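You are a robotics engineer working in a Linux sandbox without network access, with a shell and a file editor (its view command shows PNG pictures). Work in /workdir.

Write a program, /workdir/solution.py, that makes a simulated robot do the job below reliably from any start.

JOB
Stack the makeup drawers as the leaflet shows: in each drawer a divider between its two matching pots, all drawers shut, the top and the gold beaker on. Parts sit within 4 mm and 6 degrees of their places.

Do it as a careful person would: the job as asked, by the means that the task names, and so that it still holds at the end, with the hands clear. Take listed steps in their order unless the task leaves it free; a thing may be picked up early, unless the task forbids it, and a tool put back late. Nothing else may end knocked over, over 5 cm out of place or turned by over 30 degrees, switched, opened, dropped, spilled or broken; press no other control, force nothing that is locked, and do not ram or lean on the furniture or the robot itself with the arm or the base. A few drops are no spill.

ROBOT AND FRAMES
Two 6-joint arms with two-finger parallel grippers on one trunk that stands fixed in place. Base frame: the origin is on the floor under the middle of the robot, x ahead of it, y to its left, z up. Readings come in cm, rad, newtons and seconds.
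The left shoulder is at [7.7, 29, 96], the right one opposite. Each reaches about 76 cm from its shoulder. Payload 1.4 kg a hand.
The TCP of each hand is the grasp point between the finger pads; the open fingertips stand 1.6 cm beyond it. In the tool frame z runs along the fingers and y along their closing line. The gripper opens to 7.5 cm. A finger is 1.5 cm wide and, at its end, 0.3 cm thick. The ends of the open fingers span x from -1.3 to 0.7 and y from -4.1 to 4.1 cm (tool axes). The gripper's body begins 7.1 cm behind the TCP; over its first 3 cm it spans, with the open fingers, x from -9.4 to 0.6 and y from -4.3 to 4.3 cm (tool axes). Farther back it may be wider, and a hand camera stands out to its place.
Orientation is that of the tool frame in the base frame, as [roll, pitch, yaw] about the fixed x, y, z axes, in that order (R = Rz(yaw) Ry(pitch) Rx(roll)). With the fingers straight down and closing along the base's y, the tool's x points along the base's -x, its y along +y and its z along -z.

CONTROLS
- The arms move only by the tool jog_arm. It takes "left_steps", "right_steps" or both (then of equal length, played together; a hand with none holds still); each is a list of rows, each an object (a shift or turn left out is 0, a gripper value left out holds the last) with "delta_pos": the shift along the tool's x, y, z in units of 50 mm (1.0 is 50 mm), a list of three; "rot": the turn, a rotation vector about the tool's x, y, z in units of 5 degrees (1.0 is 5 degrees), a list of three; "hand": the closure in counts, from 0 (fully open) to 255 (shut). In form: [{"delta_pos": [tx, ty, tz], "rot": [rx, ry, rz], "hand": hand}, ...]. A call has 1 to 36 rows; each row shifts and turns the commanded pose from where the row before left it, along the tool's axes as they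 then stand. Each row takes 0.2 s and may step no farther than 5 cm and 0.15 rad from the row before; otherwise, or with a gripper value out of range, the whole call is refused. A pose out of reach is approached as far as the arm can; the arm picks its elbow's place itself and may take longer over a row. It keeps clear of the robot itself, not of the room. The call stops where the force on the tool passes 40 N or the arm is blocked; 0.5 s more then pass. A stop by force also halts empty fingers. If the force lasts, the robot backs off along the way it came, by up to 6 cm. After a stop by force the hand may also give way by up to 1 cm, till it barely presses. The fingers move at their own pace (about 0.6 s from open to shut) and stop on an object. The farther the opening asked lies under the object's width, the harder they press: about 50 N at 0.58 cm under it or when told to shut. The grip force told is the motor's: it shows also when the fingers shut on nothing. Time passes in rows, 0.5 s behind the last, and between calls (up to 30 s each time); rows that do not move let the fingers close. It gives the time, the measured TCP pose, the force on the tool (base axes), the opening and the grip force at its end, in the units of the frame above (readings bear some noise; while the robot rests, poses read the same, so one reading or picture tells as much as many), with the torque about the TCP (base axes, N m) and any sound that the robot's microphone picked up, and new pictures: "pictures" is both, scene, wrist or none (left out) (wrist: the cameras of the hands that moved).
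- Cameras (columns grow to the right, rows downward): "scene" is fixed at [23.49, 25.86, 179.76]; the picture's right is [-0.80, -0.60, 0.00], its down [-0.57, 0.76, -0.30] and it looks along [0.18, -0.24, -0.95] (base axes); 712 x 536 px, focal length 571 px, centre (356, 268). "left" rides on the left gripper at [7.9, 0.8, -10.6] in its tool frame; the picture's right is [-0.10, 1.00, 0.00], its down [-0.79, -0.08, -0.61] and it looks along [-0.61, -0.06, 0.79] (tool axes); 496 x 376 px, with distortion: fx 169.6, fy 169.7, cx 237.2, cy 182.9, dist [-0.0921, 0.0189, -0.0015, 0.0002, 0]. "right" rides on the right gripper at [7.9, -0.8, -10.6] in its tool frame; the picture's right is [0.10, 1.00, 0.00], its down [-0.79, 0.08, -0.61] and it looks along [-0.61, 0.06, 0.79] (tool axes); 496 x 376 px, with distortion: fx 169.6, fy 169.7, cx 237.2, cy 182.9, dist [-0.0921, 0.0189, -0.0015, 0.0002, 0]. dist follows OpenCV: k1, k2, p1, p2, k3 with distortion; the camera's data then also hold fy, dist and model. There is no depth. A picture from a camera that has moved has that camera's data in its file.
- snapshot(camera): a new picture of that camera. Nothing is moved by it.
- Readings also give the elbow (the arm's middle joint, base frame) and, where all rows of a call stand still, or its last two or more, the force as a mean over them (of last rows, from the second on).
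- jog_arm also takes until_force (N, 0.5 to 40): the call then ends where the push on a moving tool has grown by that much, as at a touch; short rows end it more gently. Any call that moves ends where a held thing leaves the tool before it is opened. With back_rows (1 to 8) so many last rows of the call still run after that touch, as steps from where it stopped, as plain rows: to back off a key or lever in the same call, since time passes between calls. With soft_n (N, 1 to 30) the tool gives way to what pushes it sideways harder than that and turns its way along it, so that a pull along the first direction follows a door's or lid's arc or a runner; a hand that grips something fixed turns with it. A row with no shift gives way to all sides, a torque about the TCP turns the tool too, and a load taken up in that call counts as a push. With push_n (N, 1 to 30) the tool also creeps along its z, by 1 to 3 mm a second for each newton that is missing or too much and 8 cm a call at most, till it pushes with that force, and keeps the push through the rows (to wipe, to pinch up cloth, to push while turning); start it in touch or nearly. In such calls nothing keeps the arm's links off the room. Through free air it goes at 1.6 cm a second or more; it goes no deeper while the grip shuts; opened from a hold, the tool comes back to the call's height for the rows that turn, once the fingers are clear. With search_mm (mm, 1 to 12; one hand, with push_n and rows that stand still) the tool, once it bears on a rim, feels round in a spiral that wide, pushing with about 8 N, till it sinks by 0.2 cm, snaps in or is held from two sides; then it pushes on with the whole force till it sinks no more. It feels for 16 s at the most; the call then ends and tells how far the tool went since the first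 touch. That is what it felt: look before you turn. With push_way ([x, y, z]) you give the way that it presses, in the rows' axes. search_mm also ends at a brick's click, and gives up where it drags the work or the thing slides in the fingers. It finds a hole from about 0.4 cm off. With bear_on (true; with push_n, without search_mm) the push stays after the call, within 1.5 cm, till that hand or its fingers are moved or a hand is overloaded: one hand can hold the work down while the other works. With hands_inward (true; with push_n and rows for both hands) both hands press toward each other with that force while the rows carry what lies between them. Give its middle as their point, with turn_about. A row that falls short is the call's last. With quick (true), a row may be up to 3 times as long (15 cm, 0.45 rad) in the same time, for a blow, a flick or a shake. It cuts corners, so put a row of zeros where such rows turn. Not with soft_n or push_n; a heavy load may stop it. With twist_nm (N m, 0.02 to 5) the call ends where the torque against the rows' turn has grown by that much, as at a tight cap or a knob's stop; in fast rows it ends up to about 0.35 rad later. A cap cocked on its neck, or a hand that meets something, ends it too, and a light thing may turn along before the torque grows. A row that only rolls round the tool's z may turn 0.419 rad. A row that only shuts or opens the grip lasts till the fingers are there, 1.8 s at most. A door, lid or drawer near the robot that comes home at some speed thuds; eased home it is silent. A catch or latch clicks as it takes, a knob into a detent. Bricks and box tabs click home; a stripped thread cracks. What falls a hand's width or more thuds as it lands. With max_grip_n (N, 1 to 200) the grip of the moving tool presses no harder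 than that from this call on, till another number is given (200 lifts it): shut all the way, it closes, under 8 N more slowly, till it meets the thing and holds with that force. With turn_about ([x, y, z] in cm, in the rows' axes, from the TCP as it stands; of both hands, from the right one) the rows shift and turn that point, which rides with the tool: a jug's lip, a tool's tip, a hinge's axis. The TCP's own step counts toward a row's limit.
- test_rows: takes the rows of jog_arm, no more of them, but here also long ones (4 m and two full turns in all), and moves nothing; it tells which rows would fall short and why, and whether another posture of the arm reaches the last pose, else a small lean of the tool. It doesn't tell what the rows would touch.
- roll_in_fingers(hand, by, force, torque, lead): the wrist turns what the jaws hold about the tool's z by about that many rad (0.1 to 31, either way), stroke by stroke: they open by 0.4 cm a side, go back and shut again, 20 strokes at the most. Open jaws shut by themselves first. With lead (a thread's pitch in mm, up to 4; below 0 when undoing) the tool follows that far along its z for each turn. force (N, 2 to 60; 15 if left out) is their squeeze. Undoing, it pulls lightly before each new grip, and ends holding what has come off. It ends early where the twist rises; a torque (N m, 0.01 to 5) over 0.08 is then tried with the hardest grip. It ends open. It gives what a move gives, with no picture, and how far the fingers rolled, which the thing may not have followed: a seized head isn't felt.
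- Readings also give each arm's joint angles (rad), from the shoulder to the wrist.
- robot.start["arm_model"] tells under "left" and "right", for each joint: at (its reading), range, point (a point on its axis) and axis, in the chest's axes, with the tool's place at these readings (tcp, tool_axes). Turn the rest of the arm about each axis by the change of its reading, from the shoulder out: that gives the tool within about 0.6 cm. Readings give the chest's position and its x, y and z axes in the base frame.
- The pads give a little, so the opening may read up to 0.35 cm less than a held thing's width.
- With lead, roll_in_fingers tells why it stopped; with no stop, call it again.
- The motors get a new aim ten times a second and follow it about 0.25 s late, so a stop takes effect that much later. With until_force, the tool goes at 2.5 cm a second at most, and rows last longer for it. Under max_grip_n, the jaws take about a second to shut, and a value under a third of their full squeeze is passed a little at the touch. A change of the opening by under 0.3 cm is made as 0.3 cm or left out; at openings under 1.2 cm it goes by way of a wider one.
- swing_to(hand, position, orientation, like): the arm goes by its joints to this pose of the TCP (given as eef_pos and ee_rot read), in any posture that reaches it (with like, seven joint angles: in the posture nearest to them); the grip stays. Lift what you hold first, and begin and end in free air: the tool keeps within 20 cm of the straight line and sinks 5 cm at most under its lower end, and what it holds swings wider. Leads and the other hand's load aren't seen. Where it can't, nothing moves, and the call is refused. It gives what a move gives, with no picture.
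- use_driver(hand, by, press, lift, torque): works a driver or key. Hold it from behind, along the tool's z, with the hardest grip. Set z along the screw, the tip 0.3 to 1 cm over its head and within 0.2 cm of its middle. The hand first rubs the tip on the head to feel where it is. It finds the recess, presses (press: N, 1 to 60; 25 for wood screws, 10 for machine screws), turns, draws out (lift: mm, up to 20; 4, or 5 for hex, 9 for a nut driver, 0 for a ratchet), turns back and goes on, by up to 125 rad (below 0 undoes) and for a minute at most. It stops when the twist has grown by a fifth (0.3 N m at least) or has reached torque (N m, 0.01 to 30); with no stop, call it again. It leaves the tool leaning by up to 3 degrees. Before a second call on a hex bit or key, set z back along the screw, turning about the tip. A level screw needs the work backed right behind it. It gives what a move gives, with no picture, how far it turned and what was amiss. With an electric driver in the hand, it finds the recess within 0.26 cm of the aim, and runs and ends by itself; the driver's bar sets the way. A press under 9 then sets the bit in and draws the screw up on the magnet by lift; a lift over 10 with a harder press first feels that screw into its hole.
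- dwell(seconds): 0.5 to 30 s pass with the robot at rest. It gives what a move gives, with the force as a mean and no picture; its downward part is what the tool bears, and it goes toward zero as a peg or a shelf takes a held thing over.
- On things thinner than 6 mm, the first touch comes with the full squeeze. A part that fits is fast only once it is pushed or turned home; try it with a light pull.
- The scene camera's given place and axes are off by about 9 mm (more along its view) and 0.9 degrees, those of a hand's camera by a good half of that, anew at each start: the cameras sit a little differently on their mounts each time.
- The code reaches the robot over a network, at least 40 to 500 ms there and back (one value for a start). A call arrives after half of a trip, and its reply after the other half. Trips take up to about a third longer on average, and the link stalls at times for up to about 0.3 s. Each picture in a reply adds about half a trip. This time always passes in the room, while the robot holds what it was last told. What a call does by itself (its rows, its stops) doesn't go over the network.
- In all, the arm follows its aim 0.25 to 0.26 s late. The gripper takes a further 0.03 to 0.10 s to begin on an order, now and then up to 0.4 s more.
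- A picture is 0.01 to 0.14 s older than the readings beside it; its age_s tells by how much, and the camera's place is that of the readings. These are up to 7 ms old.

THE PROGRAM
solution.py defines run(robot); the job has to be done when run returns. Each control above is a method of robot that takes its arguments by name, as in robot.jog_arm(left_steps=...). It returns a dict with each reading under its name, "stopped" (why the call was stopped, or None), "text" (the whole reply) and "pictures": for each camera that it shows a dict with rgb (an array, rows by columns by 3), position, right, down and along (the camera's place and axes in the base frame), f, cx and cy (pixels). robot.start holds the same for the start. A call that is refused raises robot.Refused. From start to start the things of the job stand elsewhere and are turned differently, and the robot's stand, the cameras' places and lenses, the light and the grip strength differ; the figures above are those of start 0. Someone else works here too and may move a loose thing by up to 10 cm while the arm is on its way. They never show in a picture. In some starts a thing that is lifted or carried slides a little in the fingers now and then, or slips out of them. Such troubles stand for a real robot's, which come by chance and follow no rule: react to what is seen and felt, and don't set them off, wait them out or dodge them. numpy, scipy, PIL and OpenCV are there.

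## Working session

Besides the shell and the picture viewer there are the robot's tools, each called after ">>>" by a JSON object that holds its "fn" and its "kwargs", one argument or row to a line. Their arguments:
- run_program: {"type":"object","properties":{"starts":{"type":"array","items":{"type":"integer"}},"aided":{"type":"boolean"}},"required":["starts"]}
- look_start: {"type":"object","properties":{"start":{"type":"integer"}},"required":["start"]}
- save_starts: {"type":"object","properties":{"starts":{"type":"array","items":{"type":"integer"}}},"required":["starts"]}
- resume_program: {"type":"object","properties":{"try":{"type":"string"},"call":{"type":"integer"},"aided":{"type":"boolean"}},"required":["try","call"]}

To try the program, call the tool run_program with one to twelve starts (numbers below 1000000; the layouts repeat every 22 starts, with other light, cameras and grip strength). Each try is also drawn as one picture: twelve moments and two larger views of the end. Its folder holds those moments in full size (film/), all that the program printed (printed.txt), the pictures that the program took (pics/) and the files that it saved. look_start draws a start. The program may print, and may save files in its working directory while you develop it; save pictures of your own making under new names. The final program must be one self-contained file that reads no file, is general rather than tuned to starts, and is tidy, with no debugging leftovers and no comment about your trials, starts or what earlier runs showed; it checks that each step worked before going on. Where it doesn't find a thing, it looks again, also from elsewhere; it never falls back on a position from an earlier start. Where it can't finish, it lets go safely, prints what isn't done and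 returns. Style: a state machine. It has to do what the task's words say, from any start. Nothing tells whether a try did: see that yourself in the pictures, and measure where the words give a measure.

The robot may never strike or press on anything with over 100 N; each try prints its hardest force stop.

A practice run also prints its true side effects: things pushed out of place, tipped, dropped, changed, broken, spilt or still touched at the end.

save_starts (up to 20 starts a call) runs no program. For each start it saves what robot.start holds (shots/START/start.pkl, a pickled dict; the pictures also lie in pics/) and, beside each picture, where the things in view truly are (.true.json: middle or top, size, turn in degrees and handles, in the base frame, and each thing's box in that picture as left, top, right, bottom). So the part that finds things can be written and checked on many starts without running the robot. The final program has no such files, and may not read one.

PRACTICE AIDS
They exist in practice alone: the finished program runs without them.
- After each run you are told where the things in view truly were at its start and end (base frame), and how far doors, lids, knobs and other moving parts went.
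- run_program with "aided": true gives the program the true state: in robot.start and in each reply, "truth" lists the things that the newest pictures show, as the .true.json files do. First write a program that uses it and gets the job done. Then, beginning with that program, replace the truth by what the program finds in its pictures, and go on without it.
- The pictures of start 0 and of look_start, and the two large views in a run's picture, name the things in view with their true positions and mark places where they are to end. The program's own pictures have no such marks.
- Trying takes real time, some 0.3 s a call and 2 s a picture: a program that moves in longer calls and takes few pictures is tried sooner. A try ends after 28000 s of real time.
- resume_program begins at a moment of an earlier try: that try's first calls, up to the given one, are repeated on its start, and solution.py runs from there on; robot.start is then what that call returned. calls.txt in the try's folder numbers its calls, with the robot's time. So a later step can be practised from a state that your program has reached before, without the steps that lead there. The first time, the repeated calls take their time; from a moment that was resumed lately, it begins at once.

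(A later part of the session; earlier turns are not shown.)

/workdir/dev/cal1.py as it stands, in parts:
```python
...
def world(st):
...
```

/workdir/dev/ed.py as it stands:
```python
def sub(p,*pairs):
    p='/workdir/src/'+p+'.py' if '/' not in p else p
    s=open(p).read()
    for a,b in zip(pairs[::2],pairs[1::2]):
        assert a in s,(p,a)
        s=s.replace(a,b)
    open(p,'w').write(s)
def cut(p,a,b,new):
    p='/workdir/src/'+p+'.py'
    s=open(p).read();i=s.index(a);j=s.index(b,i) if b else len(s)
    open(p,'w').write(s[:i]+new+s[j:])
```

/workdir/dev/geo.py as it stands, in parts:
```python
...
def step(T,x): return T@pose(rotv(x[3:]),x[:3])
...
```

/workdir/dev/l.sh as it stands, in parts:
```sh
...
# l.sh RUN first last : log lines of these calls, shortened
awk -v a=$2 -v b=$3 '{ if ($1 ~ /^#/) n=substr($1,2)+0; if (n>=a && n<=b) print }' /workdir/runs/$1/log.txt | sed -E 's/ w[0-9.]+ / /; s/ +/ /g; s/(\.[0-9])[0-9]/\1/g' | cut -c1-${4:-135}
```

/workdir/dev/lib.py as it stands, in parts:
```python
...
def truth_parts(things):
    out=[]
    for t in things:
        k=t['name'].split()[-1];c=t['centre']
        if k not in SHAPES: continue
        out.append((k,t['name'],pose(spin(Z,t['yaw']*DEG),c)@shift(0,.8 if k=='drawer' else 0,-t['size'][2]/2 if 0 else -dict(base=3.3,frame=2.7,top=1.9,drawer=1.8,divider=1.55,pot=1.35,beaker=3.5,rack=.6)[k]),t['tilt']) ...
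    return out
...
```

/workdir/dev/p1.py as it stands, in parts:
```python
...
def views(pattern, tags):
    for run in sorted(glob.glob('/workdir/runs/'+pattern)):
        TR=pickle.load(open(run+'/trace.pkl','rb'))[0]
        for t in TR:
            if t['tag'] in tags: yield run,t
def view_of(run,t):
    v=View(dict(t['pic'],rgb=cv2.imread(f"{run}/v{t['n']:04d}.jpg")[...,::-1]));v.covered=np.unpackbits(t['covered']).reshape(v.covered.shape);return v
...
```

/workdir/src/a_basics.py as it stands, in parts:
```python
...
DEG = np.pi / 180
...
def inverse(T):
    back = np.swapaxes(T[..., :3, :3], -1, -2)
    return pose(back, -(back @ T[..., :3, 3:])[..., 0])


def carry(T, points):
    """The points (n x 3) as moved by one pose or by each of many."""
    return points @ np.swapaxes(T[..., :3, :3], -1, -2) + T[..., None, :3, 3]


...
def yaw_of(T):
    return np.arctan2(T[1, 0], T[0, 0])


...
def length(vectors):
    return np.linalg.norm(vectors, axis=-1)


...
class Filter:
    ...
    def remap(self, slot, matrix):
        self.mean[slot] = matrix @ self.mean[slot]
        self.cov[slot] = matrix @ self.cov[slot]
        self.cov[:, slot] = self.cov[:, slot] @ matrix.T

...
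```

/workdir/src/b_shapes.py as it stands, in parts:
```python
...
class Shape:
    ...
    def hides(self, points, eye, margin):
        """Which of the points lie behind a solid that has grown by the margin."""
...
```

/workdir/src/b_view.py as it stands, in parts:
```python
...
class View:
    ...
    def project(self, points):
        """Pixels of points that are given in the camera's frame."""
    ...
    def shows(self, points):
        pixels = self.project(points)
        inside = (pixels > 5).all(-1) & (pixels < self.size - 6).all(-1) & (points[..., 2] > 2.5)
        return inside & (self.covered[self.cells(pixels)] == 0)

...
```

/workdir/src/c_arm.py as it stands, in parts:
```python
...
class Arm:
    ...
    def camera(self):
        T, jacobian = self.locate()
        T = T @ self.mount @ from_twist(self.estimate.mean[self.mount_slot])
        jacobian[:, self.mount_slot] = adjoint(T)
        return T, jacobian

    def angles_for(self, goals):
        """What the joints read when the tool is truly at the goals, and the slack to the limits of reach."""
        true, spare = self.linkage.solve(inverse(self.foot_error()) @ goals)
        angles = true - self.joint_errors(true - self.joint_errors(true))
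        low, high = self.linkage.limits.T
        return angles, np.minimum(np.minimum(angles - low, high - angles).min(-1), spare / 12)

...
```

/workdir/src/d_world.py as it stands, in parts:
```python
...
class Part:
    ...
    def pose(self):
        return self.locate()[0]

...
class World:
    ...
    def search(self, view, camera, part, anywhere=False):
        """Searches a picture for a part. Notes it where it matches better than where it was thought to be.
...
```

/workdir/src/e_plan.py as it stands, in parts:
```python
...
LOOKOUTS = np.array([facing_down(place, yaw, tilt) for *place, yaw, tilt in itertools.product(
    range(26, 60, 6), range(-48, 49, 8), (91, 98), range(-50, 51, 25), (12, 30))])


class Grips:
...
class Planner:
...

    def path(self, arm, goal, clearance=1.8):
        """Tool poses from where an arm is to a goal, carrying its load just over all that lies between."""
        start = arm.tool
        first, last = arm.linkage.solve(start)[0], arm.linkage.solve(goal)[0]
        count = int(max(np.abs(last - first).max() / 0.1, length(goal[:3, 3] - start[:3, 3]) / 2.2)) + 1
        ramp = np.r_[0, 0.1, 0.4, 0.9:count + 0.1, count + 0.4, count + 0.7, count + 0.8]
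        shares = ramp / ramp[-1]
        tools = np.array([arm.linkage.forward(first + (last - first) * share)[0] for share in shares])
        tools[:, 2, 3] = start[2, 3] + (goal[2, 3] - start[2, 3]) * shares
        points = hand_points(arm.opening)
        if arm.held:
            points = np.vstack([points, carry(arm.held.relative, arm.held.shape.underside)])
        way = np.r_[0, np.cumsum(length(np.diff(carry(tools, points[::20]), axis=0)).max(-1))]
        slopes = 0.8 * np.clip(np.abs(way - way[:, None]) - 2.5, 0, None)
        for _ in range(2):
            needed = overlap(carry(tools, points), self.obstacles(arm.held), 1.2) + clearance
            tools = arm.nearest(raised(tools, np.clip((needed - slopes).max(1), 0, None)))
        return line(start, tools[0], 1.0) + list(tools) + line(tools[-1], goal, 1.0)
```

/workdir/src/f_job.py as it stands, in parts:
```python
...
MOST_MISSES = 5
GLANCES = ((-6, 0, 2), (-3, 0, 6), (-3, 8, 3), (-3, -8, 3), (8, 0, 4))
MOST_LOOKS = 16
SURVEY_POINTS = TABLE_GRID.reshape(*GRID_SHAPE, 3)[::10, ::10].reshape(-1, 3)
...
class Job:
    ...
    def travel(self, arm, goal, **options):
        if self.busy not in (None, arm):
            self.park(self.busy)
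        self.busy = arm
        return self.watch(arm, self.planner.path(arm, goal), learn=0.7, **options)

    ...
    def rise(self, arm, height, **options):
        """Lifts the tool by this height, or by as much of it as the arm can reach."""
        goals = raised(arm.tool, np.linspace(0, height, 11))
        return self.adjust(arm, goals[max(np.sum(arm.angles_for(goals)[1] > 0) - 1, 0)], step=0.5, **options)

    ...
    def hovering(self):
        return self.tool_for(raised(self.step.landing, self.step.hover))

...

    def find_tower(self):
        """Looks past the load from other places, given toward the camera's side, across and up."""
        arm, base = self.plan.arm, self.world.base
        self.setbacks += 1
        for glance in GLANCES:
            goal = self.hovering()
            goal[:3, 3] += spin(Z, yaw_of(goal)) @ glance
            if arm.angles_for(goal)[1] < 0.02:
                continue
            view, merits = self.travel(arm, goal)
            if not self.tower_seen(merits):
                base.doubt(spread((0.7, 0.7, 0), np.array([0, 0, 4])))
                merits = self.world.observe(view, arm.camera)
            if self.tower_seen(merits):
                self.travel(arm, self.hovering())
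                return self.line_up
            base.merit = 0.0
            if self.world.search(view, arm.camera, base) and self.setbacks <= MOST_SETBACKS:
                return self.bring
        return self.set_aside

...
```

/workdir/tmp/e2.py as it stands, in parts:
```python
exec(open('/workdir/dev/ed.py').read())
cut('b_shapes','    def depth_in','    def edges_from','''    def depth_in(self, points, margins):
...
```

View /workdir/tmp/s.png

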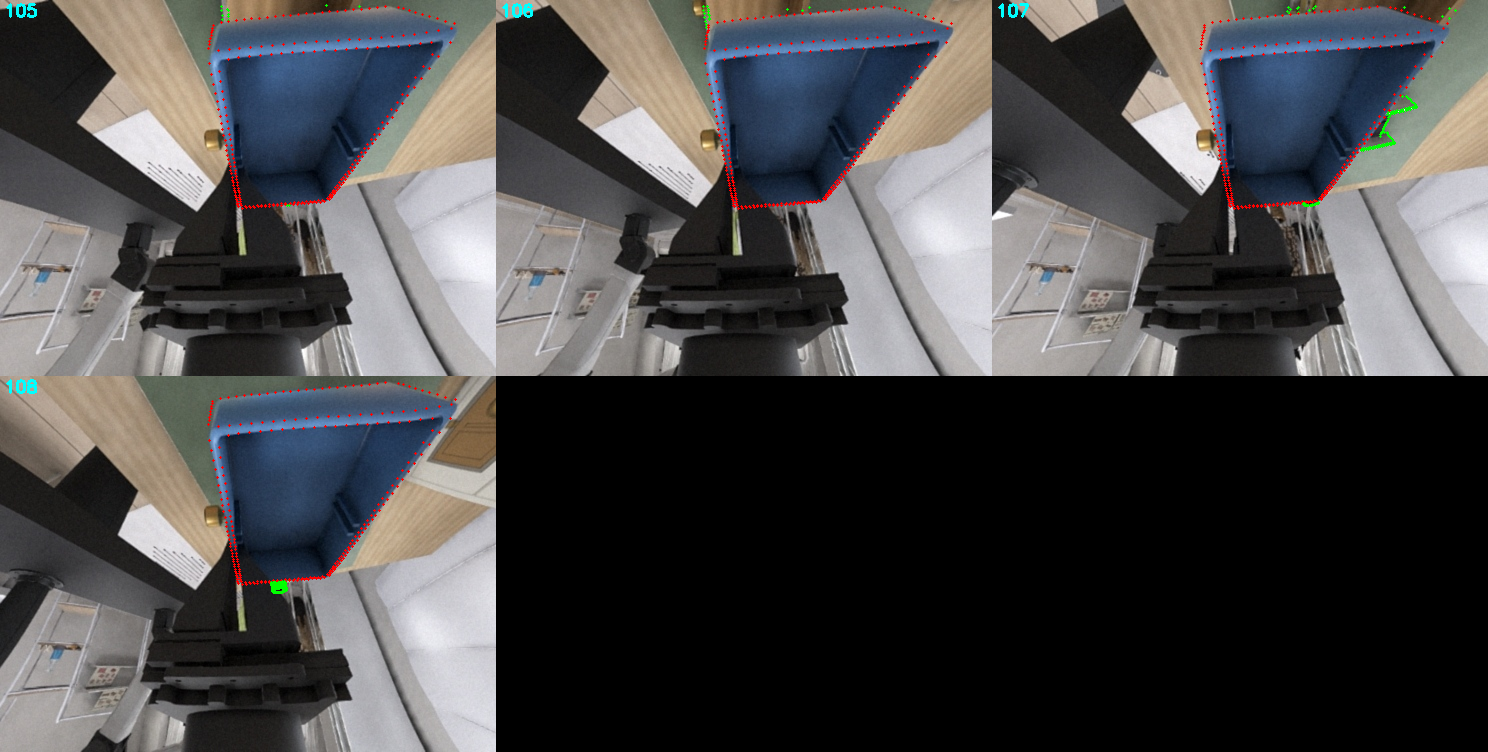

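```bash
cd /workdir; sed -n '28,35p' runs/019_start141/log.txt | cut -c1-150; grep -c . runs/019_start141/log.txt; for r in runs/019_* runs/015_*; do grep -A8 "APPROACH.*drawer" $r/log.txt | grep -E "APPROACH| bring|line_up" | awk '/APPROACH/{printf "\n%s %s %s",$7,$(NF-10)$(NF-9)$(NF-8),$(NF-6)$(NF-5)$(NF-4);next}{n=split($0,a,"|"); printf " [%s%s]",substr($2,1,1),a[n]}' ; done | cut -c1-110 | sort | awk 'NR%3==0' | head -40
```

```text
 #38 find_to l w0.25 Fz-0 off-0.4 P@g 31.2 -82.0 97.5/-0.5 -0.1 -0.2 TRUE 29.9 -83.4 97.5 -1 t1 | dr*48
 #39 find_to l w0.25 Fz-1 off-0.1 P@g -2.4 -2.5 74.2/0.4 -0.1 -0.0 TRUE -0.7 -2.4 73.5 -0 t1 | dr*49 ba72
 #40 line_up l w0.25 Fz-2 off-0.7 P@g 1.0 -5.1 50.0/-0.1 -4.6 0.3 TRUE 1.9 -4.8 49.5 -0 t5 | dr*49
 #41 line_up l w0.25 Fz-2 off-0.8 P@g 2.5 -4.7 49.8/-0.2 -5.0 0.3 TRUE 1.9 -4.8 49.5 -0 t6 | dr*48 ba43
 #42 enter l w0.25 Fz3 off0.0 P@g -0.3 -2.7 32.1/0.0 -0.4 0.1 TRUE 0.5 -3.1 31.5 -0 t1 | dr*48 ba65 di31
 #43 seat l w0.25 Fz1 off0.3 P@g 0.4 -3.6 2.2/0.1 0.0 0.0 TRUE 0.5 -3.1 1.5 -0 t1 | ba64 dr*60 di34
 #44 slide_s l w0.25 Fz-0 off-0.1 P@g 0.6 -0.2 1.9/-0.0 -0.1 0.0 TRUE 0.7 0.0 1.5 -0 t1 | ba48 dr*59
 #46 release l w1.34 Fz-2 off-0.7 P@g -0.1 0.4 3.4/-0.4 0.9 0.1 TRUE 0.7 0.0 0.5 -0 t0 | ba62 dr*58
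146
left -3.752.92]tilt cost7.0spot [b dr*49]
left -89grip[-1.82 2.81]tilt19 [b dr*48 fr46] [l dr*49 fr52]
left -90grip[-1.85 2.92]tilt10 [b dr*48 fr42] [l dr*49 fr41] [l dr*49 fr34 dr34]
left -91grip[-2.1 3.03]tilt0 [b dr*52 fr60] [l dr*53 fr62] [l dr*51 fr63]
left 173grip[-2.05 2.92]tilt10 [b dr*48 fr46] [l dr*47 fr53 dr30] [l dr*47 fr53] [l dr*48]
left [1.81-3.75 ]tilt28 [b dr*40 fr54] [l dr*55 fr52] [l dr*54 fr54]
left [2.01-3.75 ]tilt28 [b dr*43 fr56] [l dr*50 fr54] [l dr*49 fr54] [l dr*50 fr57]
left [2.01-3.75 ]tilt28 [b dr*48 fr65] [l dr*49 fr60]
left grip[-1.81-3.75 ]tilt28 [b dr*46 fr52] [l dr*48 fr59]
left grip[-2.01-3.75 ]tilt28 [b dr*50 ba61] [l dr*49 ba58 di30] [l dr*49 ba57] [l dr*50 ba58 di32]
left grip[1.82 2.81]tilt19 [b dr*48 fr49] [l dr*47 fr43] [l dr*47 fr46] [l dr*48 fr41]
left grip[1.82 2.81]tilt19 [b dr*51 fr47] [l dr*51 fr47] [l dr*52 fr52] [l dr*52 fr55]
left grip[1.85 2.92]tilt10
left grip[1.85 2.92]tilt10 [b dr*49 ba59] [l dr*49 ba57] [l dr*48 ba57]
left grip[1.99 3.14]tilt12
left grip[2.02 2.81]tilt19 [b dr*47 fr56] [l dr*47 fr58] [l dr*46 fr56]
left grip[2.02 2.81]tilt19 [b dr*49 fr55] [l dr*49 fr50] [l dr*49 fr47]
left grip[2.02 2.81]tilt19 [b dr*50 fr50] [l dr*50 fr48] [l dr*50 fr52]
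left grip[2.02 2.81]tilt19 [b dr*52 fr54] [l dr*52 fr49] [l dr*52 fr50]
left grip[2.05 2.92]tilt10 [b dr*48]
left grip[2.05 2.92]tilt10 [b dr*52 ba2 di26 po17]
left grip[2.05 2.92]tilt10 [b dr*53 fr39] [l dr*52 fr56]
left grip[2.05 2.92]tilt10 [b dr*55 ba54] [l dr*56 ba54] [l dr*56 ba54] [l dr*57 ba56]
right -179grip[-2.05 2.92]tilt10
```

```bash
cd /workdir; python - <<'E'
exec(open('/workdir/dev/ed.py').read())
sub('f_job',"""GLANCES = ((-6, 0, 2), (-3, 0, 6), (-3, 8, 3), (-3, -8, 3), (8, 0, 4))
""","""MOST_GLANCES = 4
""")
cut('f_job',"    def find_tower(self):","            view, merits = self.travel(arm, goal)\n",'''    def find_tower(self):
        """Looks past the load from other places."""
        arm, base, visited = self.plan.arm, self.world.base, []
        self.setbacks += 1
        view, _ = self.rise(arm, 1)
        while len(visited) < MOST_GLANCES:
            goal = self.planner.glance(arm, view, self.hovering(), visited)
            if goal is None:
                break
            visited.append(goal[:3, 3])
''')
sub('e_plan',"""    range(26, 60, 6), range(-48, 49, 8), (91, 98), range(-50, 51, 25), (12, 30))])
""","""    range(26, 60, 6), range(-48, 49, 8), (91, 98), range(-50, 51, 25), (12, 30))])
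GLANCES = np.array(list(itertools.product(range(-12, 13, 4), range(-12, 13, 4), (2, 6))))
""","""    def path(self, arm, goal, clearance=1.8):""",'''    def glance(self, arm, view, hover, visited):
        """A new tool pose near one over the tower, from which the camera sees much of it past the load."""
        goals, load = pose(hover[:3, :3], hover[:3, 3] + GLANCES), arm.held
        mount = inverse(arm.tool) @ arm.camera()[0]
        frame = [step.part for step in self.steps if step.done and step.kind in ('base', 'frame', 'top')][-1]
        points = carry(inverse(goals @ mount) @ frame.pose, frame.shape.points)
        to_load = inverse(load.relative) @ mount
        hidden = load.shape.hides(carry(to_load, points).reshape(-1, 3), to_load[:3, 3], 0.4).reshape(len(goals), -1)
        shown = (view.shows(points) & ~hidden).mean(1)
        been = (length(goals[:, None, :3, 3] - np.reshape(visited, (-1, 3))) < 5).any(1)
        cost = np.where(been | (arm.angles_for(goals)[1] < 0.04), np.inf, 0.02 * length(GLANCES) - np.sqrt(shown))
        return goals[cost.argmin()] if np.isfinite(cost).any() else None

    def path(self, arm, goal, clearance=1.8):''')
E
grep -n "APPROACH\|SET_ASIDE\|RECOV\|RAISED\|DRAWER_OUT\|FIND" runs/019_start143/log.txt | cut -c1-150 | tail -28
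```

```text
18:APPROACH yellow drawer at 2 cm left at [52.9  46.02 74.79] yaw -92 grip [-2.05 -3.75  2.92] tilt 10 cost 0.3 spot None
30:APPROACH white divider at 2 cm right at [ 54.54 -14.56  75.19] yaw -92 grip [ 0.   -0.76  2.9 ] tilt 28 cost 0.5 spot None
40:APPROACH yellow pot at 2 cm left at [38.85 -5.05 74.79] yaw -50 grip [-0.58  0.    2.71] tilt 10 cost 0.3 spot None
54:APPROACH yellow pot at 2 cm right at [ 46.04 -12.97  74.81] yaw -157 grip [0.68 0.   2.61] tilt 19 cost 0.4 spot None
68:APPROACH wood frame at 6 cm left at [64.74 28.21 74.87] yaw -92 grip [ 6.5  -0.99  3.11] tilt 37 cost 1.4 spot None
85:APPROACH blue drawer at 6 cm left at [51.81 23.78 74.86] yaw 173 grip [-2.05 -3.75  2.92] tilt 10 cost 0.1 spot None
98:APPROACH white divider at 7 cm right at [ 54.69 -10.58  75.17] yaw -92 grip [ 0.   -0.82  2.77] tilt 37 cost 1.1 spot None
108:APPROACH blue pot at 7 cm right at [ 38.46 -19.1   74.82] yaw -163 grip [0.76 0.   2.5 ] tilt 28 cost 0.9 spot None
122:APPROACH blue pot at 7 cm right at [45.84 -5.26 74.79] yaw -105 grip [0.68 0.   2.61] tilt 19 cost 0.4 spot None
128:RECOVER 
130:APPROACH blue pot at 7 cm right at [45.84 -5.28 74.78] yaw -75 grip [0.68 0.   2.61] tilt 19 cost 0.6 spot None
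150:APPROACH wood frame at 10 cm left at [39.53 28.89 74.8 ] yaw -91 grip [-6.5  -1.1   3.42] tilt 10 cost 0.3 spot None
163:APPROACH pink drawer at 11 cm left at [40.77 46.35 74.77] yaw -91 grip [-2.1  -3.75  3.03] tilt 0 cost 1.0 spot None
175:APPROACH white divider at 11 cm left at [54.85 -6.53 75.16] yaw -91 grip [ 0.   -0.86  2.64] tilt 46 cost 3.7 spot None
202:SET_ASIDE 
207:APPROACH white divider at 11 cm left at [51.2  19.86 75.32] yaw -104 grip [ 0.   -0.68  3.01] tilt 19 cost 0.1 spot None
236:DRAWER_OUT -2.61
238:DRAWER_OUT -4.12
240:DRAWER_OUT -5.28
242:DRAWER_OUT -6.14
258:SET_ASIDE 
260:   RAISED something is in the way
261:RECOVER 
263:SET_ASIDE 
264:   RAISED something is in the way
265:RECOVER 
267:SET_ASIDE 
270:   RAISED stopped in row 4 (left hand): the force 
```

```bash
cd /workdir; sed -n '176,212p' runs/019_start143/log.txt | sed -E 's/ w[0-9.]+ / /; s/ +/ /g' | cut -c1-150
```

```text
 #201 approac l Fz2 off0.3 T@g -1.2 1.2 54.1/-0.1 0.2 0.5 | di*53
 #202 approac l Fz0 off0.1 T@g -1.8 -0.4 31.6/-0.0 0.2 0.0 | di*49
 #203 approac l Fz0 off-0.0 T@g -0.6 -0.1 33.6/-0.1 -0.0 0.2 | di*49
 #204 grasp l Fz2 off0.1 T@g 0.2 -0.1 -0.2/0.1 0.1 0.2 | di*28
 #206 lift l Fz-1 off-0.9 P@g 109.9 145.8 -75.1/-0.7 -0.2 12.3 hand -1.8 -0.3 -1.2/1.2 0.3 0.3 TRUE 109.0 145.4 -73.3 13 t0 | di*6
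 #207 bring l Fz-0 off-0.0 P@g -0.4 -7.1 50.4/2.3 -0.1 -0.0 hand 9.7 0.1 0.6/1.4 -2.1 0.4 TRUE -0.3 -2.9 60.7 1 t1 | dr57 di*42 dr28
 #208 line_up l Fz-0 off-0.1 P@g 0.1 -2.2 41.2/-3.8 0.0 0.1 TRUE 0.5 5.6 50.7 1 t6 | dr58 di*35 dr30
 #209 enter l Fz3 off0.8 P@g 1.3 3.2 27.4/1.2 -0.0 0.1 TRUE 1.7 5.8 35.7 1 t1 | fr23 dr32 dr17 di*38 po18
 #210 back_ou l Fz-2 off-0.5 P@g 0.8 4.6 44.6/1.9 0.2 -1.1 hand 10.8 1.1 1.8/1.9 -2.6 1.3 TRUE 2.9 9.2 55.7 -0 t1 | dr58 di*31
 #211 line_up l Fz0 off-0.1 P@g -0.3 -4.4 49.2/-6.5 -0.7 1.3 TRUE 0.5 2.4 51.7 2 t7 | dr56 di*43 dr34
 #212 line_up l Fz-1 off-0.3 P@g -0.1 -2.1 43.7/-3.9 0.0 0.3 TRUE 1.2 3.6 47.7 -0 t4 | dr58 di*44
 #213 line_up l Fz1 off-0.4 P@g 1.0 -4.2 41.9/-4.5 -0.3 0.0 TRUE 1.7 1.7 45.7 -0 t4 | dr59 di*46
 #214 enter l Fz4 off0.8 P@g -1.0 1.5 27.3/0.9 -0.3 0.1 TRUE 1.2 3.6 30.7 -0 t2 | fr34 dr30 dr17 di*38
 #215 back_ou l Fz-2 off-0.6 P@g 0.7 1.5 44.0/1.2 -0.5 -0.3 hand 5.0 0.6 -4.3/1.4 0.6 -0.3 TRUE 1.5 6.8 47.7 -0 t2 | dr56 di*33
 #216 line_up l Fz-0 off-0.1 P@g -1.9 -0.0 40.3/-4.4 -0.1 0.1 TRUE -1.7 7.0 43.7 -0 t4 | dr58 di*49
 #217 line_up l Fz0 off-0.4 P@g -1.5 0.8 40.2/-3.8 -0.2 0.2 TRUE -0.7 7.3 43.7 -0 t3 | dr57 di*51
 #218 line_up l Fz-1 off-0.2 P@g -1.1 -1.0 40.3/-4.2 0.0 0.0 TRUE -0.5 6.3 43.7 -0 t4 | dr58 di*52
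 #219 enter l Fz3 off1.2 P@g 2.4 10.1 32.4/2.7 -0.6 0.2 TRUE 2.4 15.3 36.7 -0 t4 | dr55 di*37
 #220 back_ou l Fz-1 off-0.6 P@g 0.6 5.7 39.1/4.1 -0.0 -0.3 hand 13.1 2.6 -5.1/1.3 -0.6 -0.0 TRUE 2.4 15.3 48.7 -0 t4 | dr55 di*30
 #221 line_up l Fz-1 off-0.1 P@g 1.3 -1.8 45.6/-5.0 -0.4 0.3 TRUE 1.2 11.9 47.7 1 t5 | dr57 di*40
 #222 line_up l Fz0 off-0.5 P@g 0.3 -1.1 41.6/-4.3 -0.2 0.1 TRUE 0.3 11.6 43.7 -0 t4 | dr54 di*46 dr30
 #223 enter l Fz4 off1.3 P@g 1.5 11.1 32.5/3.2 -0.5 0.3 TRUE 1.7 22.3 36.7 1 t4 | dr55 di*36
 #224 back_ou l Fz-1 off-0.7 P@g 1.5 12.0 42.2/0.1 0.2 -0.4 hand 9.8 0.7 -5.6/1.8 3.2 0.5 TRUE 1.7 22.3 49.7 1 t4 | dr55 di*30
 #225 line_up l Fz-2 off-0.6 P@g -0.1 -4.1 42.0/-3.7 0.0 0.1 TRUE 0.3 7.5 48.7 1 t1 | dr58 di*44
 #226 enter l Fz2 off0.9 P@g 1.3 6.8 29.2/2.2 -0.3 0.1 TRUE 1.2 16.0 35.7 1 t5 | dr55 di*44
 #227 back_ou l Fz-1 off-0.7 P@g 0.5 1.1 37.3/0.3 1.3 0.6 hand 16.8 1.1 -5.7/0.2 4.8 1.3 TRUE 1.5 15.0 50.7 1 t5 | dr56 di*36
SET_ASIDE 
 #228 bring l Fz1 off-0.0 P@g 1.3 -4.1 30.2/-6.9 -0.9 -0.7 hand 8.1 0.0 -13.3/1.4 11.5 1.0 | ba35 di*29
 #229 stand_o l Fz1 off-0.0 P@g 0.6 -0.7 8.2/-0.7 -0.3 0.0 | di*41
 #230 stand_o l Fz6 off0.9 P@g 0.3 6.7 5.8/1.4 0.1 0.1 | di*44
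 #232 release l Fz-1 off-0.5 P@g -0.5 7.1 5.2/-0.4 -0.7 0.7 | di*37
APPROACH white divider at 11 cm left at [51.2 19.86 75.32] yaw -104 grip [ 0. -0.68 3.01] tilt 19 cost 0.1 spot None
 #233 approac l Fz-0 off-0.1 T@g -0.3 -8.4 52.8/-0.5 0.2 -0.1 | di*50
 #234 approac l Fz0 off-0.0 T@g -0.4 0.1 35.7/0.3 0.1 0.0 | di*51
 #235 grasp l Fz2 off0.2 T@g -0.4 -0.5 1.0/0.5 -0.1 -0.1 | fr32 di*43
 #237 lift l Fz-3 off-0.7 P@g -136.2 49.9 -73.1/-1.0 -1.5 0.1 hand -1.2 0.3 0.4/0.8 0.5 0.5 TRUE -135.8 57.1 -78.3 -0 t1 | di*46
 #238 bring l Fz0 off-0.4 P@g -0.2 -1.1 61.0/-0.1 -0.4 -0.3 hand -1.2 0.4 0.5/0.9 0.4 0.5 TRUE -0.2 5.3 56.7 -0 t0 | dr58 di*47
```

```bash
cd /workdir; python dev/show.py 019_start143 204 206 207 208 222 238 170,20,320,260 z2
```

```text
(no output)
```

View /workdir/tmp/s.png

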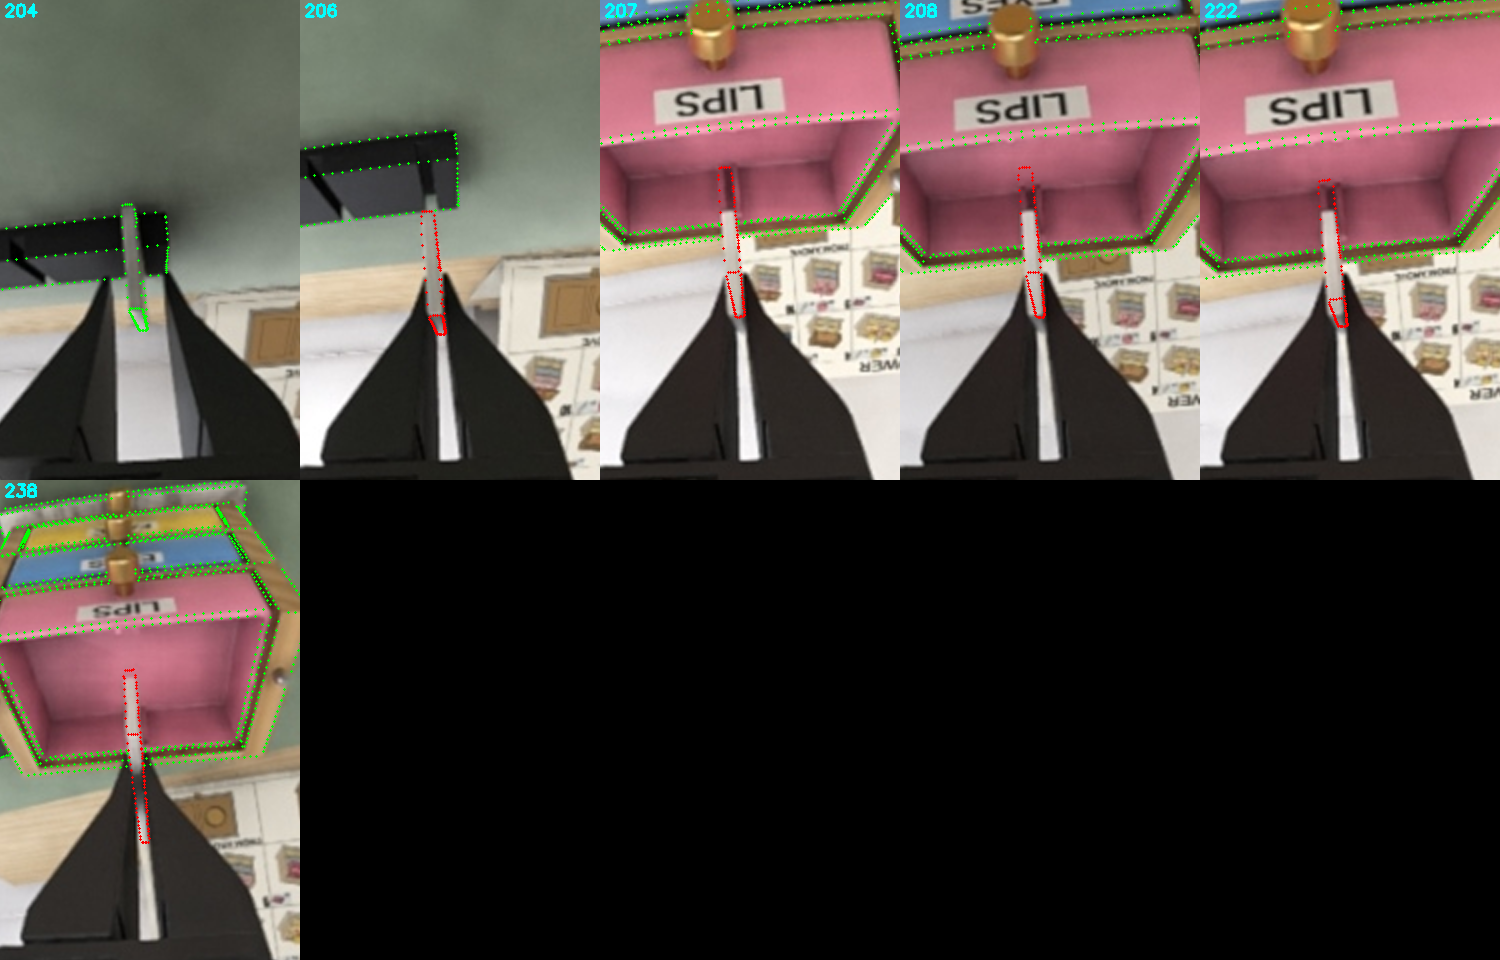

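```bash
cd /workdir; cat > dev/dv.py <<'E'
import re,glob,sys
for run in sorted(sum([glob.glob('/workdir/runs/'+p) for p in sys.argv[1:]],[])):
    L=open(run+'/log.txt').read().split('APPROACH')[1:];out=[]
    for s in L:
        if 'divider' not in s.split('\n')[0]: continue
        tilt=re.search(r'tilt (\d+)',s).group(1);d={};ms=[]
        for l in s.split('\n')[1:]:
            m=re.search(r'#(\d+) (\S+).*P@g (\S+) (\S+) (\S+)/(\S+).*TRUE (\S+) (\S+) (\S+) \S+ t(\d+).*di\*(\d+)',l)
            if m:
                g=m.groups();d.setdefault(g[1][:4],(float(g[3])-float(g[7]),float(g[4])-float(g[8]),int(g[10]),g[0]))
        n=s.count('back_ou')
        f=lambda k:'%s %.0f,%.0f m%d'%(k[:2],*d[k][:3]) if k in d else ''
        big=any(abs(d[k][0])>2.6 or abs(d[k][1])>2.6 for k in('brin','line') if k in d)
        if n or big: out.append(f"[t{tilt} #{d.get('brin',[0]*4)[3]} {f('lift')} {f('brin')} {f('line')} miss{n}]")
        else: out.append('.')
    print(run[-12:].replace('_start',':'),''.join(out))
E
python dev/dv.py '014*' '015*' '019*' | grep '\['
```

```text
014:120 [t19 #48 li 1,-2 m52 br 2,-1 m50 li -0,-2 m48 miss1]
015:132 [t10 #70 li 0,-2 m41 br 1,-1 m42 li -0,-1 m42 miss1]..
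015:135 .[t28 #102 li 2,-2 m56 br 4,-1 m47 li 3,-2 m56 miss0].
019:120 [t10 #48 li 1,-2 m45 br 2,-2 m47 li 1,-2 m47 miss1][t10 #136 li 0,-3 m43 br -2,-3 m34 li -2,-2 m48 miss0].
019:133 ..[t19 #181 li 1,-0 m47 br 1,-0 m61 li -0,-1 m58 miss2]
019:136 [t10 #45 li 1,-2 m47 br 0,3 m34 li -2,2 m43 miss0]..
019:143 ..[t46 #207 li 0,-2 m6 br -4,-10 m42 li -8,-10 m35 miss5][t19 #238 li -7,5 m46 br -6,4 m47 li -7,5 m47 miss5]
```

```bash
cd /workdir; cat > dev/slides.py <<'E'
import re,glob,sys
import numpy as np
for run in sorted(sum([glob.glob('/workdir/runs/'+p) for p in sys.argv[1:]],[])):
    L=open(run+'/log.txt').read().split('APPROACH')[1:];out=[]
    for s in L:
        head=s.split('\n')[0];name=head.split()[1]
        H=[(m.group(1),m.group(2),np.array([float(x) for x in m.groups()[2:]])) for m in re.finditer(r'#(\d+) (lift|bring) .*hand (\S+) (\S+) (\S+)/(\S+) (\S+) (\S+)',s)]
        for n,st,h in H:
            if np.linalg.norm(h[:3])>5.5 or (np.linalg.norm(h[3:])>4 and name not in('pot','beaker')) or abs(h[4])>5: out.append(f"{name}#{n}{st[0]} {h.round().astype(int)}".replace('  ',' '));break
        if 'FIND_DROPPED' in s: out.append(name+' DROPPED')
    if out: print(run[-12:].replace('_start',':'),'; '.join(out))
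E
python dev/slides.py '011*' '012*' '013*' '014*' '015*' '019*'
```

```text
012:111 drawer DROPPED
012:114 divider#202b [ 5 0 -5 0 1 0]
012:115 drawer#35b [ 34 -75 -14 -58  0 -170]
013:113 pot#160b [-3 0 -5 0 -2 0]; pot#216b [-6 0 -5 0 0 0]; pot#236b [ 11  1 -8  1 -11  0]; pot#253b [ 8  1 -6  1 -14  0]; beaker#290b [-6 0 -4 0 0 0]
013:116 base DROPPED; drawer#64b [-2 1 -5 1 9 0]; pot#140b [13 -1 2 0 -9 0]
013:117 frame#142b [ 2  0  4 -2 -16  0]
013:121 pot#244b [15 0 -7 0 -9 0]
013:129 pot#159b [ 8 -1 -5  0 -11  0]
014:111 drawer#35b [ 4  0  4  0 -17  0]
014:118 beaker#252l [12 0 22 0 0 0]
014:124 frame#86b [-1 1 3 0 5 0]
015:111 base#22b [5 0 6 0 1 0]; top DROPPED
015:120 drawer#115b [ 2 1 -2 -2 -4 2]
015:135 drawer#29l [-3 0 -5 0 0 0]; beaker#218l [-6 0 -4 0 0 0]
019:126 frame#158b [7 0 6 0 2 0]
019:139 frame#163l [ 1  2  5  0 -14  0]
019:142 divider#51b [-2 0 -5 0 -1 0]
019:143 divider#207b [10 0 1 1 -2 0]; divider#283b [-14  1 -8  2  1  0]
```

```bash
cd /workdir; grep -n "DRAWER_OUT" runs/019_start142/log.txt; awk '/APPROACH blue pot/{c++} c>=1' runs/019_start142/log.txt | head -48 | sed -E 's/ w[0-9.]+ / /; s/ +/ /g' | cut -c1-140
```

```text
123:DRAWER_OUT -0.92
APPROACH blue pot at 7 cm right at [ 39.98 -41.09 74.81] yaw 150 grip [0.58 0. 2.71] tilt 10 cost 0.3 spot None
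 #132 approac r Fz-1 off-0.0 T@g -0.9 -0.9 55.5/0.1 0.1 -0.4 | po*63
 #133 approac r Fz1 off0.4 T@g -0.3 -0.3 33.1/-0.0 -0.2 -0.1 | po*61 be33 di23
 #134 grasp r Fz1 off0.3 T@g 0.3 0.8 -1.4/0.0 -0.4 -0.2 | po*60
 #136 lift r Fz-3 off-0.3 P@g 71.2 312.5 -31.5/-0.5 -0.6 -30.9 hand -2.0 0.1 -2.8/-0.1 0.0 -0.0 TRUE 72.8 314.0 -30.3 91 t0 | po*61
 #137 bring r Fz2 off0.4 P@g 1.4 -0.3 59.1/0.2 -0.4 0.0 hand -2.1 0.2 -2.5/-0.0 0.1 -0.0 TRUE 2.8 2.0 60.7 122 t0 | dr43 po*64
 #138 line_up r Fz1 off0.3 P@g -0.5 -0.8 39.7/0.1 -0.0 0.0 TRUE 0.8 1.0 40.7 122 t0 | dr38 po*63
 #139 enter r Fz-1 off0.3 P@g 0.4 -0.7 19.4/-0.0 0.3 -0.0 TRUE 1.8 1.0 20.7 122 t0 | dr28 po*59
 #140 seat r Fz1 off0.4 P@g 0.3 -0.6 4.6/0.0 0.4 -0.0 TRUE 1.8 1.0 5.7 122 t0 | dr27 po*62
 #141 seat r Fz2 off0.5 P@g 0.2 -0.7 0.2/-0.2 -0.0 -0.1 TRUE 1.8 1.0 1.7 122 t0 | dr25 po*65
 #143 release r Fz-1 off-0.3 P@g 0.4 -0.6 0.2/-0.1 -0.3 -0.1 TRUE 1.8 1.0 0.7 122 t0 | dr38 po*60
APPROACH blue pot at 7 cm right at [ 46.65 -26.91 74.78] yaw -173 grip [0.58 0. 2.71] tilt 10 cost 0.3 spot None
 #144 approac r Fz-0 off-0.1 T@g 0.8 -2.0 54.5/0.0 -0.5 -0.1 | dr43 po*64 be31
DRAWER_OUT -0.92
 #145 approac r Fz1 off0.5 T@g -2.0 -1.2 34.6/-0.0 -0.1 0.3 | dr34 po*64
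 #146 grasp r Fz1 off0.3 T@g 0.3 0.0 -1.2/0.1 0.3 -0.3 | po*63 dr58 di24
 #148 lift r Fz-2 off-0.3 P@g -53.1 176.6 -32.4/-0.3 -0.2 6.1 hand -1.9 -0.0 -1.6/-0.0 0.1 0.0 TRUE -52.8 172.0 -31.3 91 t0 | po*61 dr57
 #149 bring r Fz-0 off-0.1 P@g -1.4 -3.0 60.7/-0.1 -0.2 0.5 hand -1.9 -0.0 -1.6/-0.1 0.1 0.0 TRUE 0.2 -7.0 61.7 85 t0 | po*58 dr34 di34
 #150 line_up r Fz1 off0.4 P@g -0.5 -0.4 42.0/0.0 0.2 0.2 TRUE 1.2 -4.0 42.7 85 t0 | po*58 dr28
 #151 enter r Fz0 off0.2 P@g 0.7 0.2 18.1/0.0 -0.2 -0.3 TRUE 2.2 -3.0 18.7 84 t0 | dr21 po*52
 #152 seat r Fz1 off0.3 P@g -0.3 -0.2 2.9/-0.2 -0.1 0.0 TRUE 1.2 -4.0 3.7 85 t0 | po*69
 #153 seat r Fz1 off0.4 P@g -0.6 -0.2 0.7/0.0 0.1 -0.1 TRUE 0.2 -4.0 1.7 85 t0 | po*54
 #155 release r Fz-1 off-0.3 P@g -0.4 -0.3 0.4/-0.0 -0.5 -0.1 TRUE 0.2 -4.0 0.7 85 t0 | dr34 po*58
APPROACH blue drawer at 6 cm right at [43.9 -9.32 81.09] yaw -179 grip [-2.05 -3.75 2.92] tilt 10 cost 1.6 spot None
 #156 approac r Fz1 off-0.3 T@g 0.5 -5.4 54.1/-0.2 0.2 0.3 | fr54 dr*49
 #157 approac r Fz-1 off-0.1 T@g 1.2 0.4 30.3/0.2 -0.4 -0.0 | fr58 dr*46
 #158 grasp r Fz1 off0.4 T@g 0.0 0.7 1.1/0.0 -0.1 -0.0 | fr60 dr*47
 #160 slide_s r Fz0 off-0.2 P@g -0.6 -0.5 0.4/-0.2 0.1 -0.5 TRUE 0.0 -0.8 0.5 -0 t0 | fr61 dr*50
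 #162 release r Fz-1 off-0.4 P@g -0.0 0.2 3.1/0.7 -0.3 -0.6 TRUE 0.0 -0.8 0.5 -0 t0 | fr63 dr*57
APPROACH wood frame at 10 cm left at [64.76 7.85 74.84] yaw 112 grip [0.53 3.95 3.02] tilt 46 cost 2.5 spot None
 #164 approac l Fz-1 off-0.0 T@g -0.3 -0.4 54.1/-0.2 0.4 -0.0 | fr*56 fr45 di31
 #165 approac l Fz1 off0.4 T@g 1.0 0.6 34.6/0.2 -0.1 0.0 | fr*51 fr45
 #166 grasp l Fz0 off0.5 T@g 0.4 -0.1 0.7/0.2 -0.1 0.0 | fr*46 fr52
 #168 lift l Fz-2 off-1.6 P@g -203.3 -182.2 -81.9/-1.1 -4.0 -68.2 hand -0.8 -0.0 1.0/-0.1 1.8 0.4 TRUE -205.0 -180.0 -82.0 -68 t2 | fr*62 fr
 #169 bring l Fz-1 off-0.6 P@g -1.5 1.2 28.2/0.9 0.6 -0.1 hand -1.1 -0.1 0.5/-0.2 1.0 0.4 TRUE -2.0 0.0 30.0 -0 t2 | fr*48 fr62 dr31
 #170 line_up l Fz0 off-0.4 P@g -0.1 1.0 16.3/0.5 0.3 0.1 TRUE -1.0 0.0 18.0 0 t2 | fr*51 fr63
 #171 line_up l Fz-1 off-0.4 P@g 0.3 1.0 11.3/0.4 0.1 0.0 TRUE 0.0 0.0 13.0 0 t2 | fr*48 fr65
 #172 line_up l Fz-1 off-0.4 P@g -0.0 0.3 11.3/0.3 0.3 0.1 TRUE -1.0 -1.0 13.0 0 t2 | fr*48 fr65
 #173 enter l Fz2 off0.0 P@g 0.5 0.1 0.9/-0.0 1.0 -0.2 TRUE 0.0 -1.0 1.0 0 t1 | fr*47 fr52
 #175 release l Fz-1 off-0.2 P@g 0.2 0.4 -0.4/0.1 -0.1 -0.0 TRUE -1.0 -1.0 0.0 0 t0 | fr*46
APPROACH pink drawer at 11 cm left at [38.1 21.62 74.79] yaw -179 grip [ 3.39 -3.75 2.7 ] tilt 28 cost 1.1 spot None
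 #176 approac l Fz0 off0.0 T@g -5.0 -1.2 59.1/0.2 0.7 0.5 | dr*50
 #177 approac l Fz1 off0.1 T@g -2.2 -0.8 34.6/-0.0 -0.0 -0.0 | dr*46
 #178 grasp l Fz1 off0.0 T@g -1.0 0.8 -1.1/-0.1 0.0 -0.4 | dr*41
 #180 lift l Fz-2 off-0.6 P@g 53.0 -313.9 -73.1/-0.6 -0.7 -0.1 hand 0.3 0.1 -1.0/0.0 0.9 -0.1 TRUE 56.0 -313.8 -74.5 -0 t1 | dr*55
 #181 bring l Fz0 off-1.2 P@g 5.3 -4.7 62.6/-0.7 -0.4 -0.1 hand 0.2 0.1 -0.8/0.1 0.9 0.0 TRUE 5.0 -3.8 62.5 -0 t1 | dr*55 fr47 dr32
 #182 line_up l Fz-0 off-1.0 P@g -2.0 -3.6 53.2/0.2 4.9 -0.2 TRUE -1.0 -2.8 52.5 -0 t5 | dr*58 fr49
 #183 enter l Fz-2 off-0.3 P@g 1.0 -2.8 27.3/0.2 -0.4 -0.1 TRUE 0.0 -1.8 27.5 -0 t0 | dr*55 fr37
```

```bash
cd /workdir; cat > dev/dt.py <<'E'
exec(open('/workdir/dev/p1.py').read().split("if __name__")[0])
for run,t in views(sys.argv[1],('line_up','enter','seat','release','approach','bring','slide_shut','back_out')):
    if not(int(sys.argv[2])<=t['n']<=int(sys.argv[3])) or not t['truth']: continue
    tp=truth_parts(t['truth']);B=[T for k,_,T,_ in tp if k=='base']
    if not B: continue
    D=[(inverse(B[0])@T) for k,_,T,_ in tp if k=='drawer'];D=[T for T in D if length(T[:2,3])<5]
    print(t['n'],t['tag'],B[0][:2,3].round(2),round(yaw_of(B[0])/DEG),[tuple(T[:3,3].round(2).tolist()) for T in D])
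E
python dev/dt.py 019_start142 112 162 | awk 'NR%2'; python dev/show.py 019_start142 131 140 143 145 146 150
```

```text
114 bring [ 43.8 -10.1] 180 [(0.1, -0.3, 1.7), (0.1, -0.7, 13.1)]
116 enter [ 43.8 -10.1] 180 [(0.1, -0.3, 1.7), (0.0, -0.7, 9.1)]
118 slide_shut [ 43.8 -10.1] 180 [(0.1, -0.3, 1.7), (-0.1, -0.3, 6.3)]
121 approach [ 43.8 -10.1] 180 [(0.1, -0.3, 1.7), (-0.1, -0.3, 6.3)]
126 bring [ 43.8 -10.1] 180 [(0.1, -0.3, 1.7), (-0.1, -0.3, 6.3)]
128 enter [ 43.8 -10.1] 180 [(0.1, -0.3, 1.7), (-0.1, -0.4, 6.3)]
131 release [ 43.8 -10.1] 180 [(0.1, -0.3, 1.7), (-0.1, -0.4, 6.3)]
133 approach [ 43.8 -10.1] 180 [(0.1, -0.3, 1.7), (-0.1, -0.4, 6.3)]
138 line_up [ 43.8 -10.1] 180 [(0.1, -0.3, 1.7), (-0.1, -0.4, 6.3)]
140 seat [ 43.8 -10.1] 180 [(0.1, -0.3, 1.7), (-0.1, -0.4, 6.3)]
143 release [ 43.8 -10.1] 180 [(0.1, -0.3, 1.7), (-0.1, -0.4, 6.3)]
145 approach [ 43.8 -10.1] 180 [(0.1, -0.3, 1.7), (-0.1, -0.4, 6.3)]
150 line_up [ 43.8 -10.1] 180 [(0.1, -0.3, 1.7), (-0.1, -0.4, 6.3)]
152 seat [ 43.8 -10.1] 180 [(0.1, -0.3, 1.7), (-0.1, -0.4, 6.3)]
155 release [ 43.8 -10.1] 180 [(0.1, -0.3, 1.7), (-0.1, -0.4, 6.3)]
157 approach [ 43.8 -10.1] 180 [(0.1, -0.3, 1.7), (-0.1, -0.4, 6.3)]
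162 release [ 43.8 -10.1] 180 [(0.1, -0.3, 1.7), (0.0, -0.3, 6.3)]
```

View /workdir/tmp/s.png

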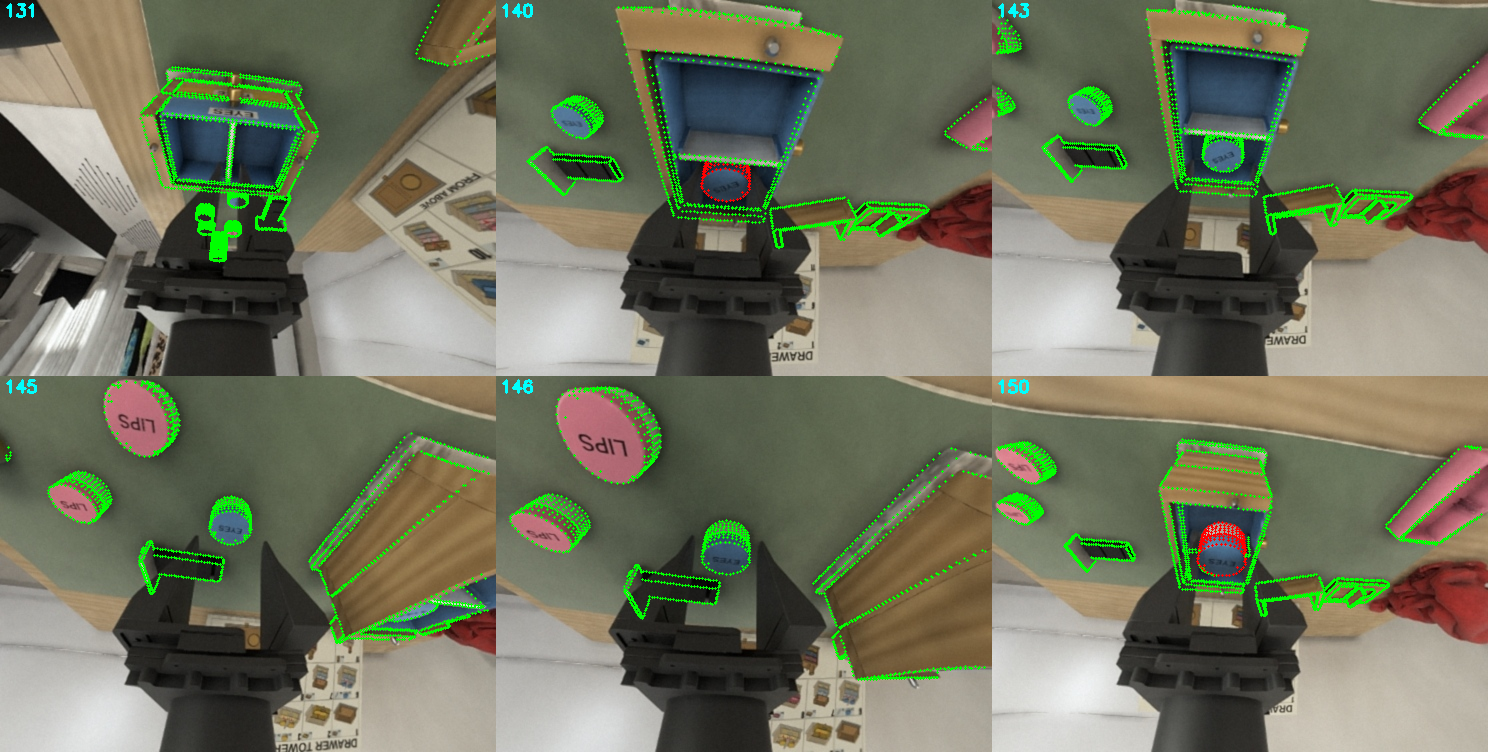

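```bash
cd /workdir; cat > dev/tip.py <<'E'
exec(open('/workdir/dev/dr1.py').read().split("def variant")[0])
def tip(view,eye,T):
    end=np.sign((inverse(T)@eye)[1,3])*3.55
    drops=np.arange(-1.4,1.5,.03)
    points=carry(inverse(eye)@T,end*Y-np.outer(drops,Z))
    px=view.project(points).astype(np.float32)
    colours=np.log(cv2.remap(view.image,px[None],None,cv2.INTER_LINEAR)[0]+12)
    colours-=.6*colours.mean(1,keepdims=True)
    change=length(colours-np.median(colours[:10],axis=0))
    top=change.max()
    i=np.argmax(change>.12); lvl=change[i:i+12].max()
    return drops[np.argmax(change>lvl/2)] if top>.12 else np.nan, lvl, length(px[-1]-px[0])/2.9
R={}
for pat in sys.argv[1:]:
  for run,t in views(pat,('lift','bring','line_up')):
    H=[p for p in t['parts'] if p[3] and p[0]=='divider']
    if not H: continue
    v=view_of(run,t);d,lvl,sc=tip(v,t['eye'],H[0][2])
    R.setdefault(t['tag'],[]).append((d,lvl,sc))
    if abs(d)>.3 and t['tag']!='lift': print(run[-12:],t['n'],t['tag'][:2],'d %.2f lvl %.2f sc %.0f'%(d,lvl,sc),end=' | ')
print()
for k,L in R.items():
    L=np.array(L);print(k,len(L),'nan',np.isnan(L[:,0]).sum(),'d',np.nanpercentile(L[:,0],[2,10,50,90,98]).round(2),'lvl',np.percentile(L[:,1],[2,10,50]).round(2),'px/cm',np.percentile(L[:,2],[2,50]).round())
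E
python dev/tip.py '019*' '015*'
```

```text
019_start120 136 br d -0.62 lvl 0.33 sc 6 | 019_start120 137 li d -0.35 lvl 0.36 sc 7 | 019_start143 207 br d -1.40 lvl 0.55 sc 16 | 019_start143 208 li d -1.40 lvl 0.65 sc 16 | 019_start143 211 li d -0.53 lvl 0.98 sc 17 | 019_start143 212 li d -0.56 lvl 0.87 sc 17 | 019_start143 213 li d -0.53 lvl 0.75 sc 17 | 019_start143 216 li d -0.47 lvl 1.03 sc 17 | 019_start143 217 li d -0.53 lvl 1.02 sc 17 | 019_start143 218 li d -0.53 lvl 0.97 sc 17 | 019_start143 221 li d -0.86 lvl 0.72 sc 18 | 019_start143 222 li d -0.80 lvl 0.82 sc 18 | 019_start143 225 li d -0.83 lvl 0.94 sc 18 | 019_start143 238 br d -0.41 lvl 0.33 sc 9 | 019_start143 239 li d -0.38 lvl 0.35 sc 9 | 015_start127 190 li d -0.41 lvl 0.21 sc 8 | 
lift 58 nan 0 d [-0.35  0.04  0.07  0.1   0.1 ] lvl [0.43 0.9  1.26] px/cm [6. 8.]
bring 60 nan 0 d [-0.58 -0.11  0.01  0.07  0.07] lvl [0.26 0.35 0.48] px/cm [6. 8.]
line_up 120 nan 0 d [-0.82 -0.35  0.04  0.07  0.1 ] lvl [0.2  0.32 0.52] px/cm [6. 8.]
```

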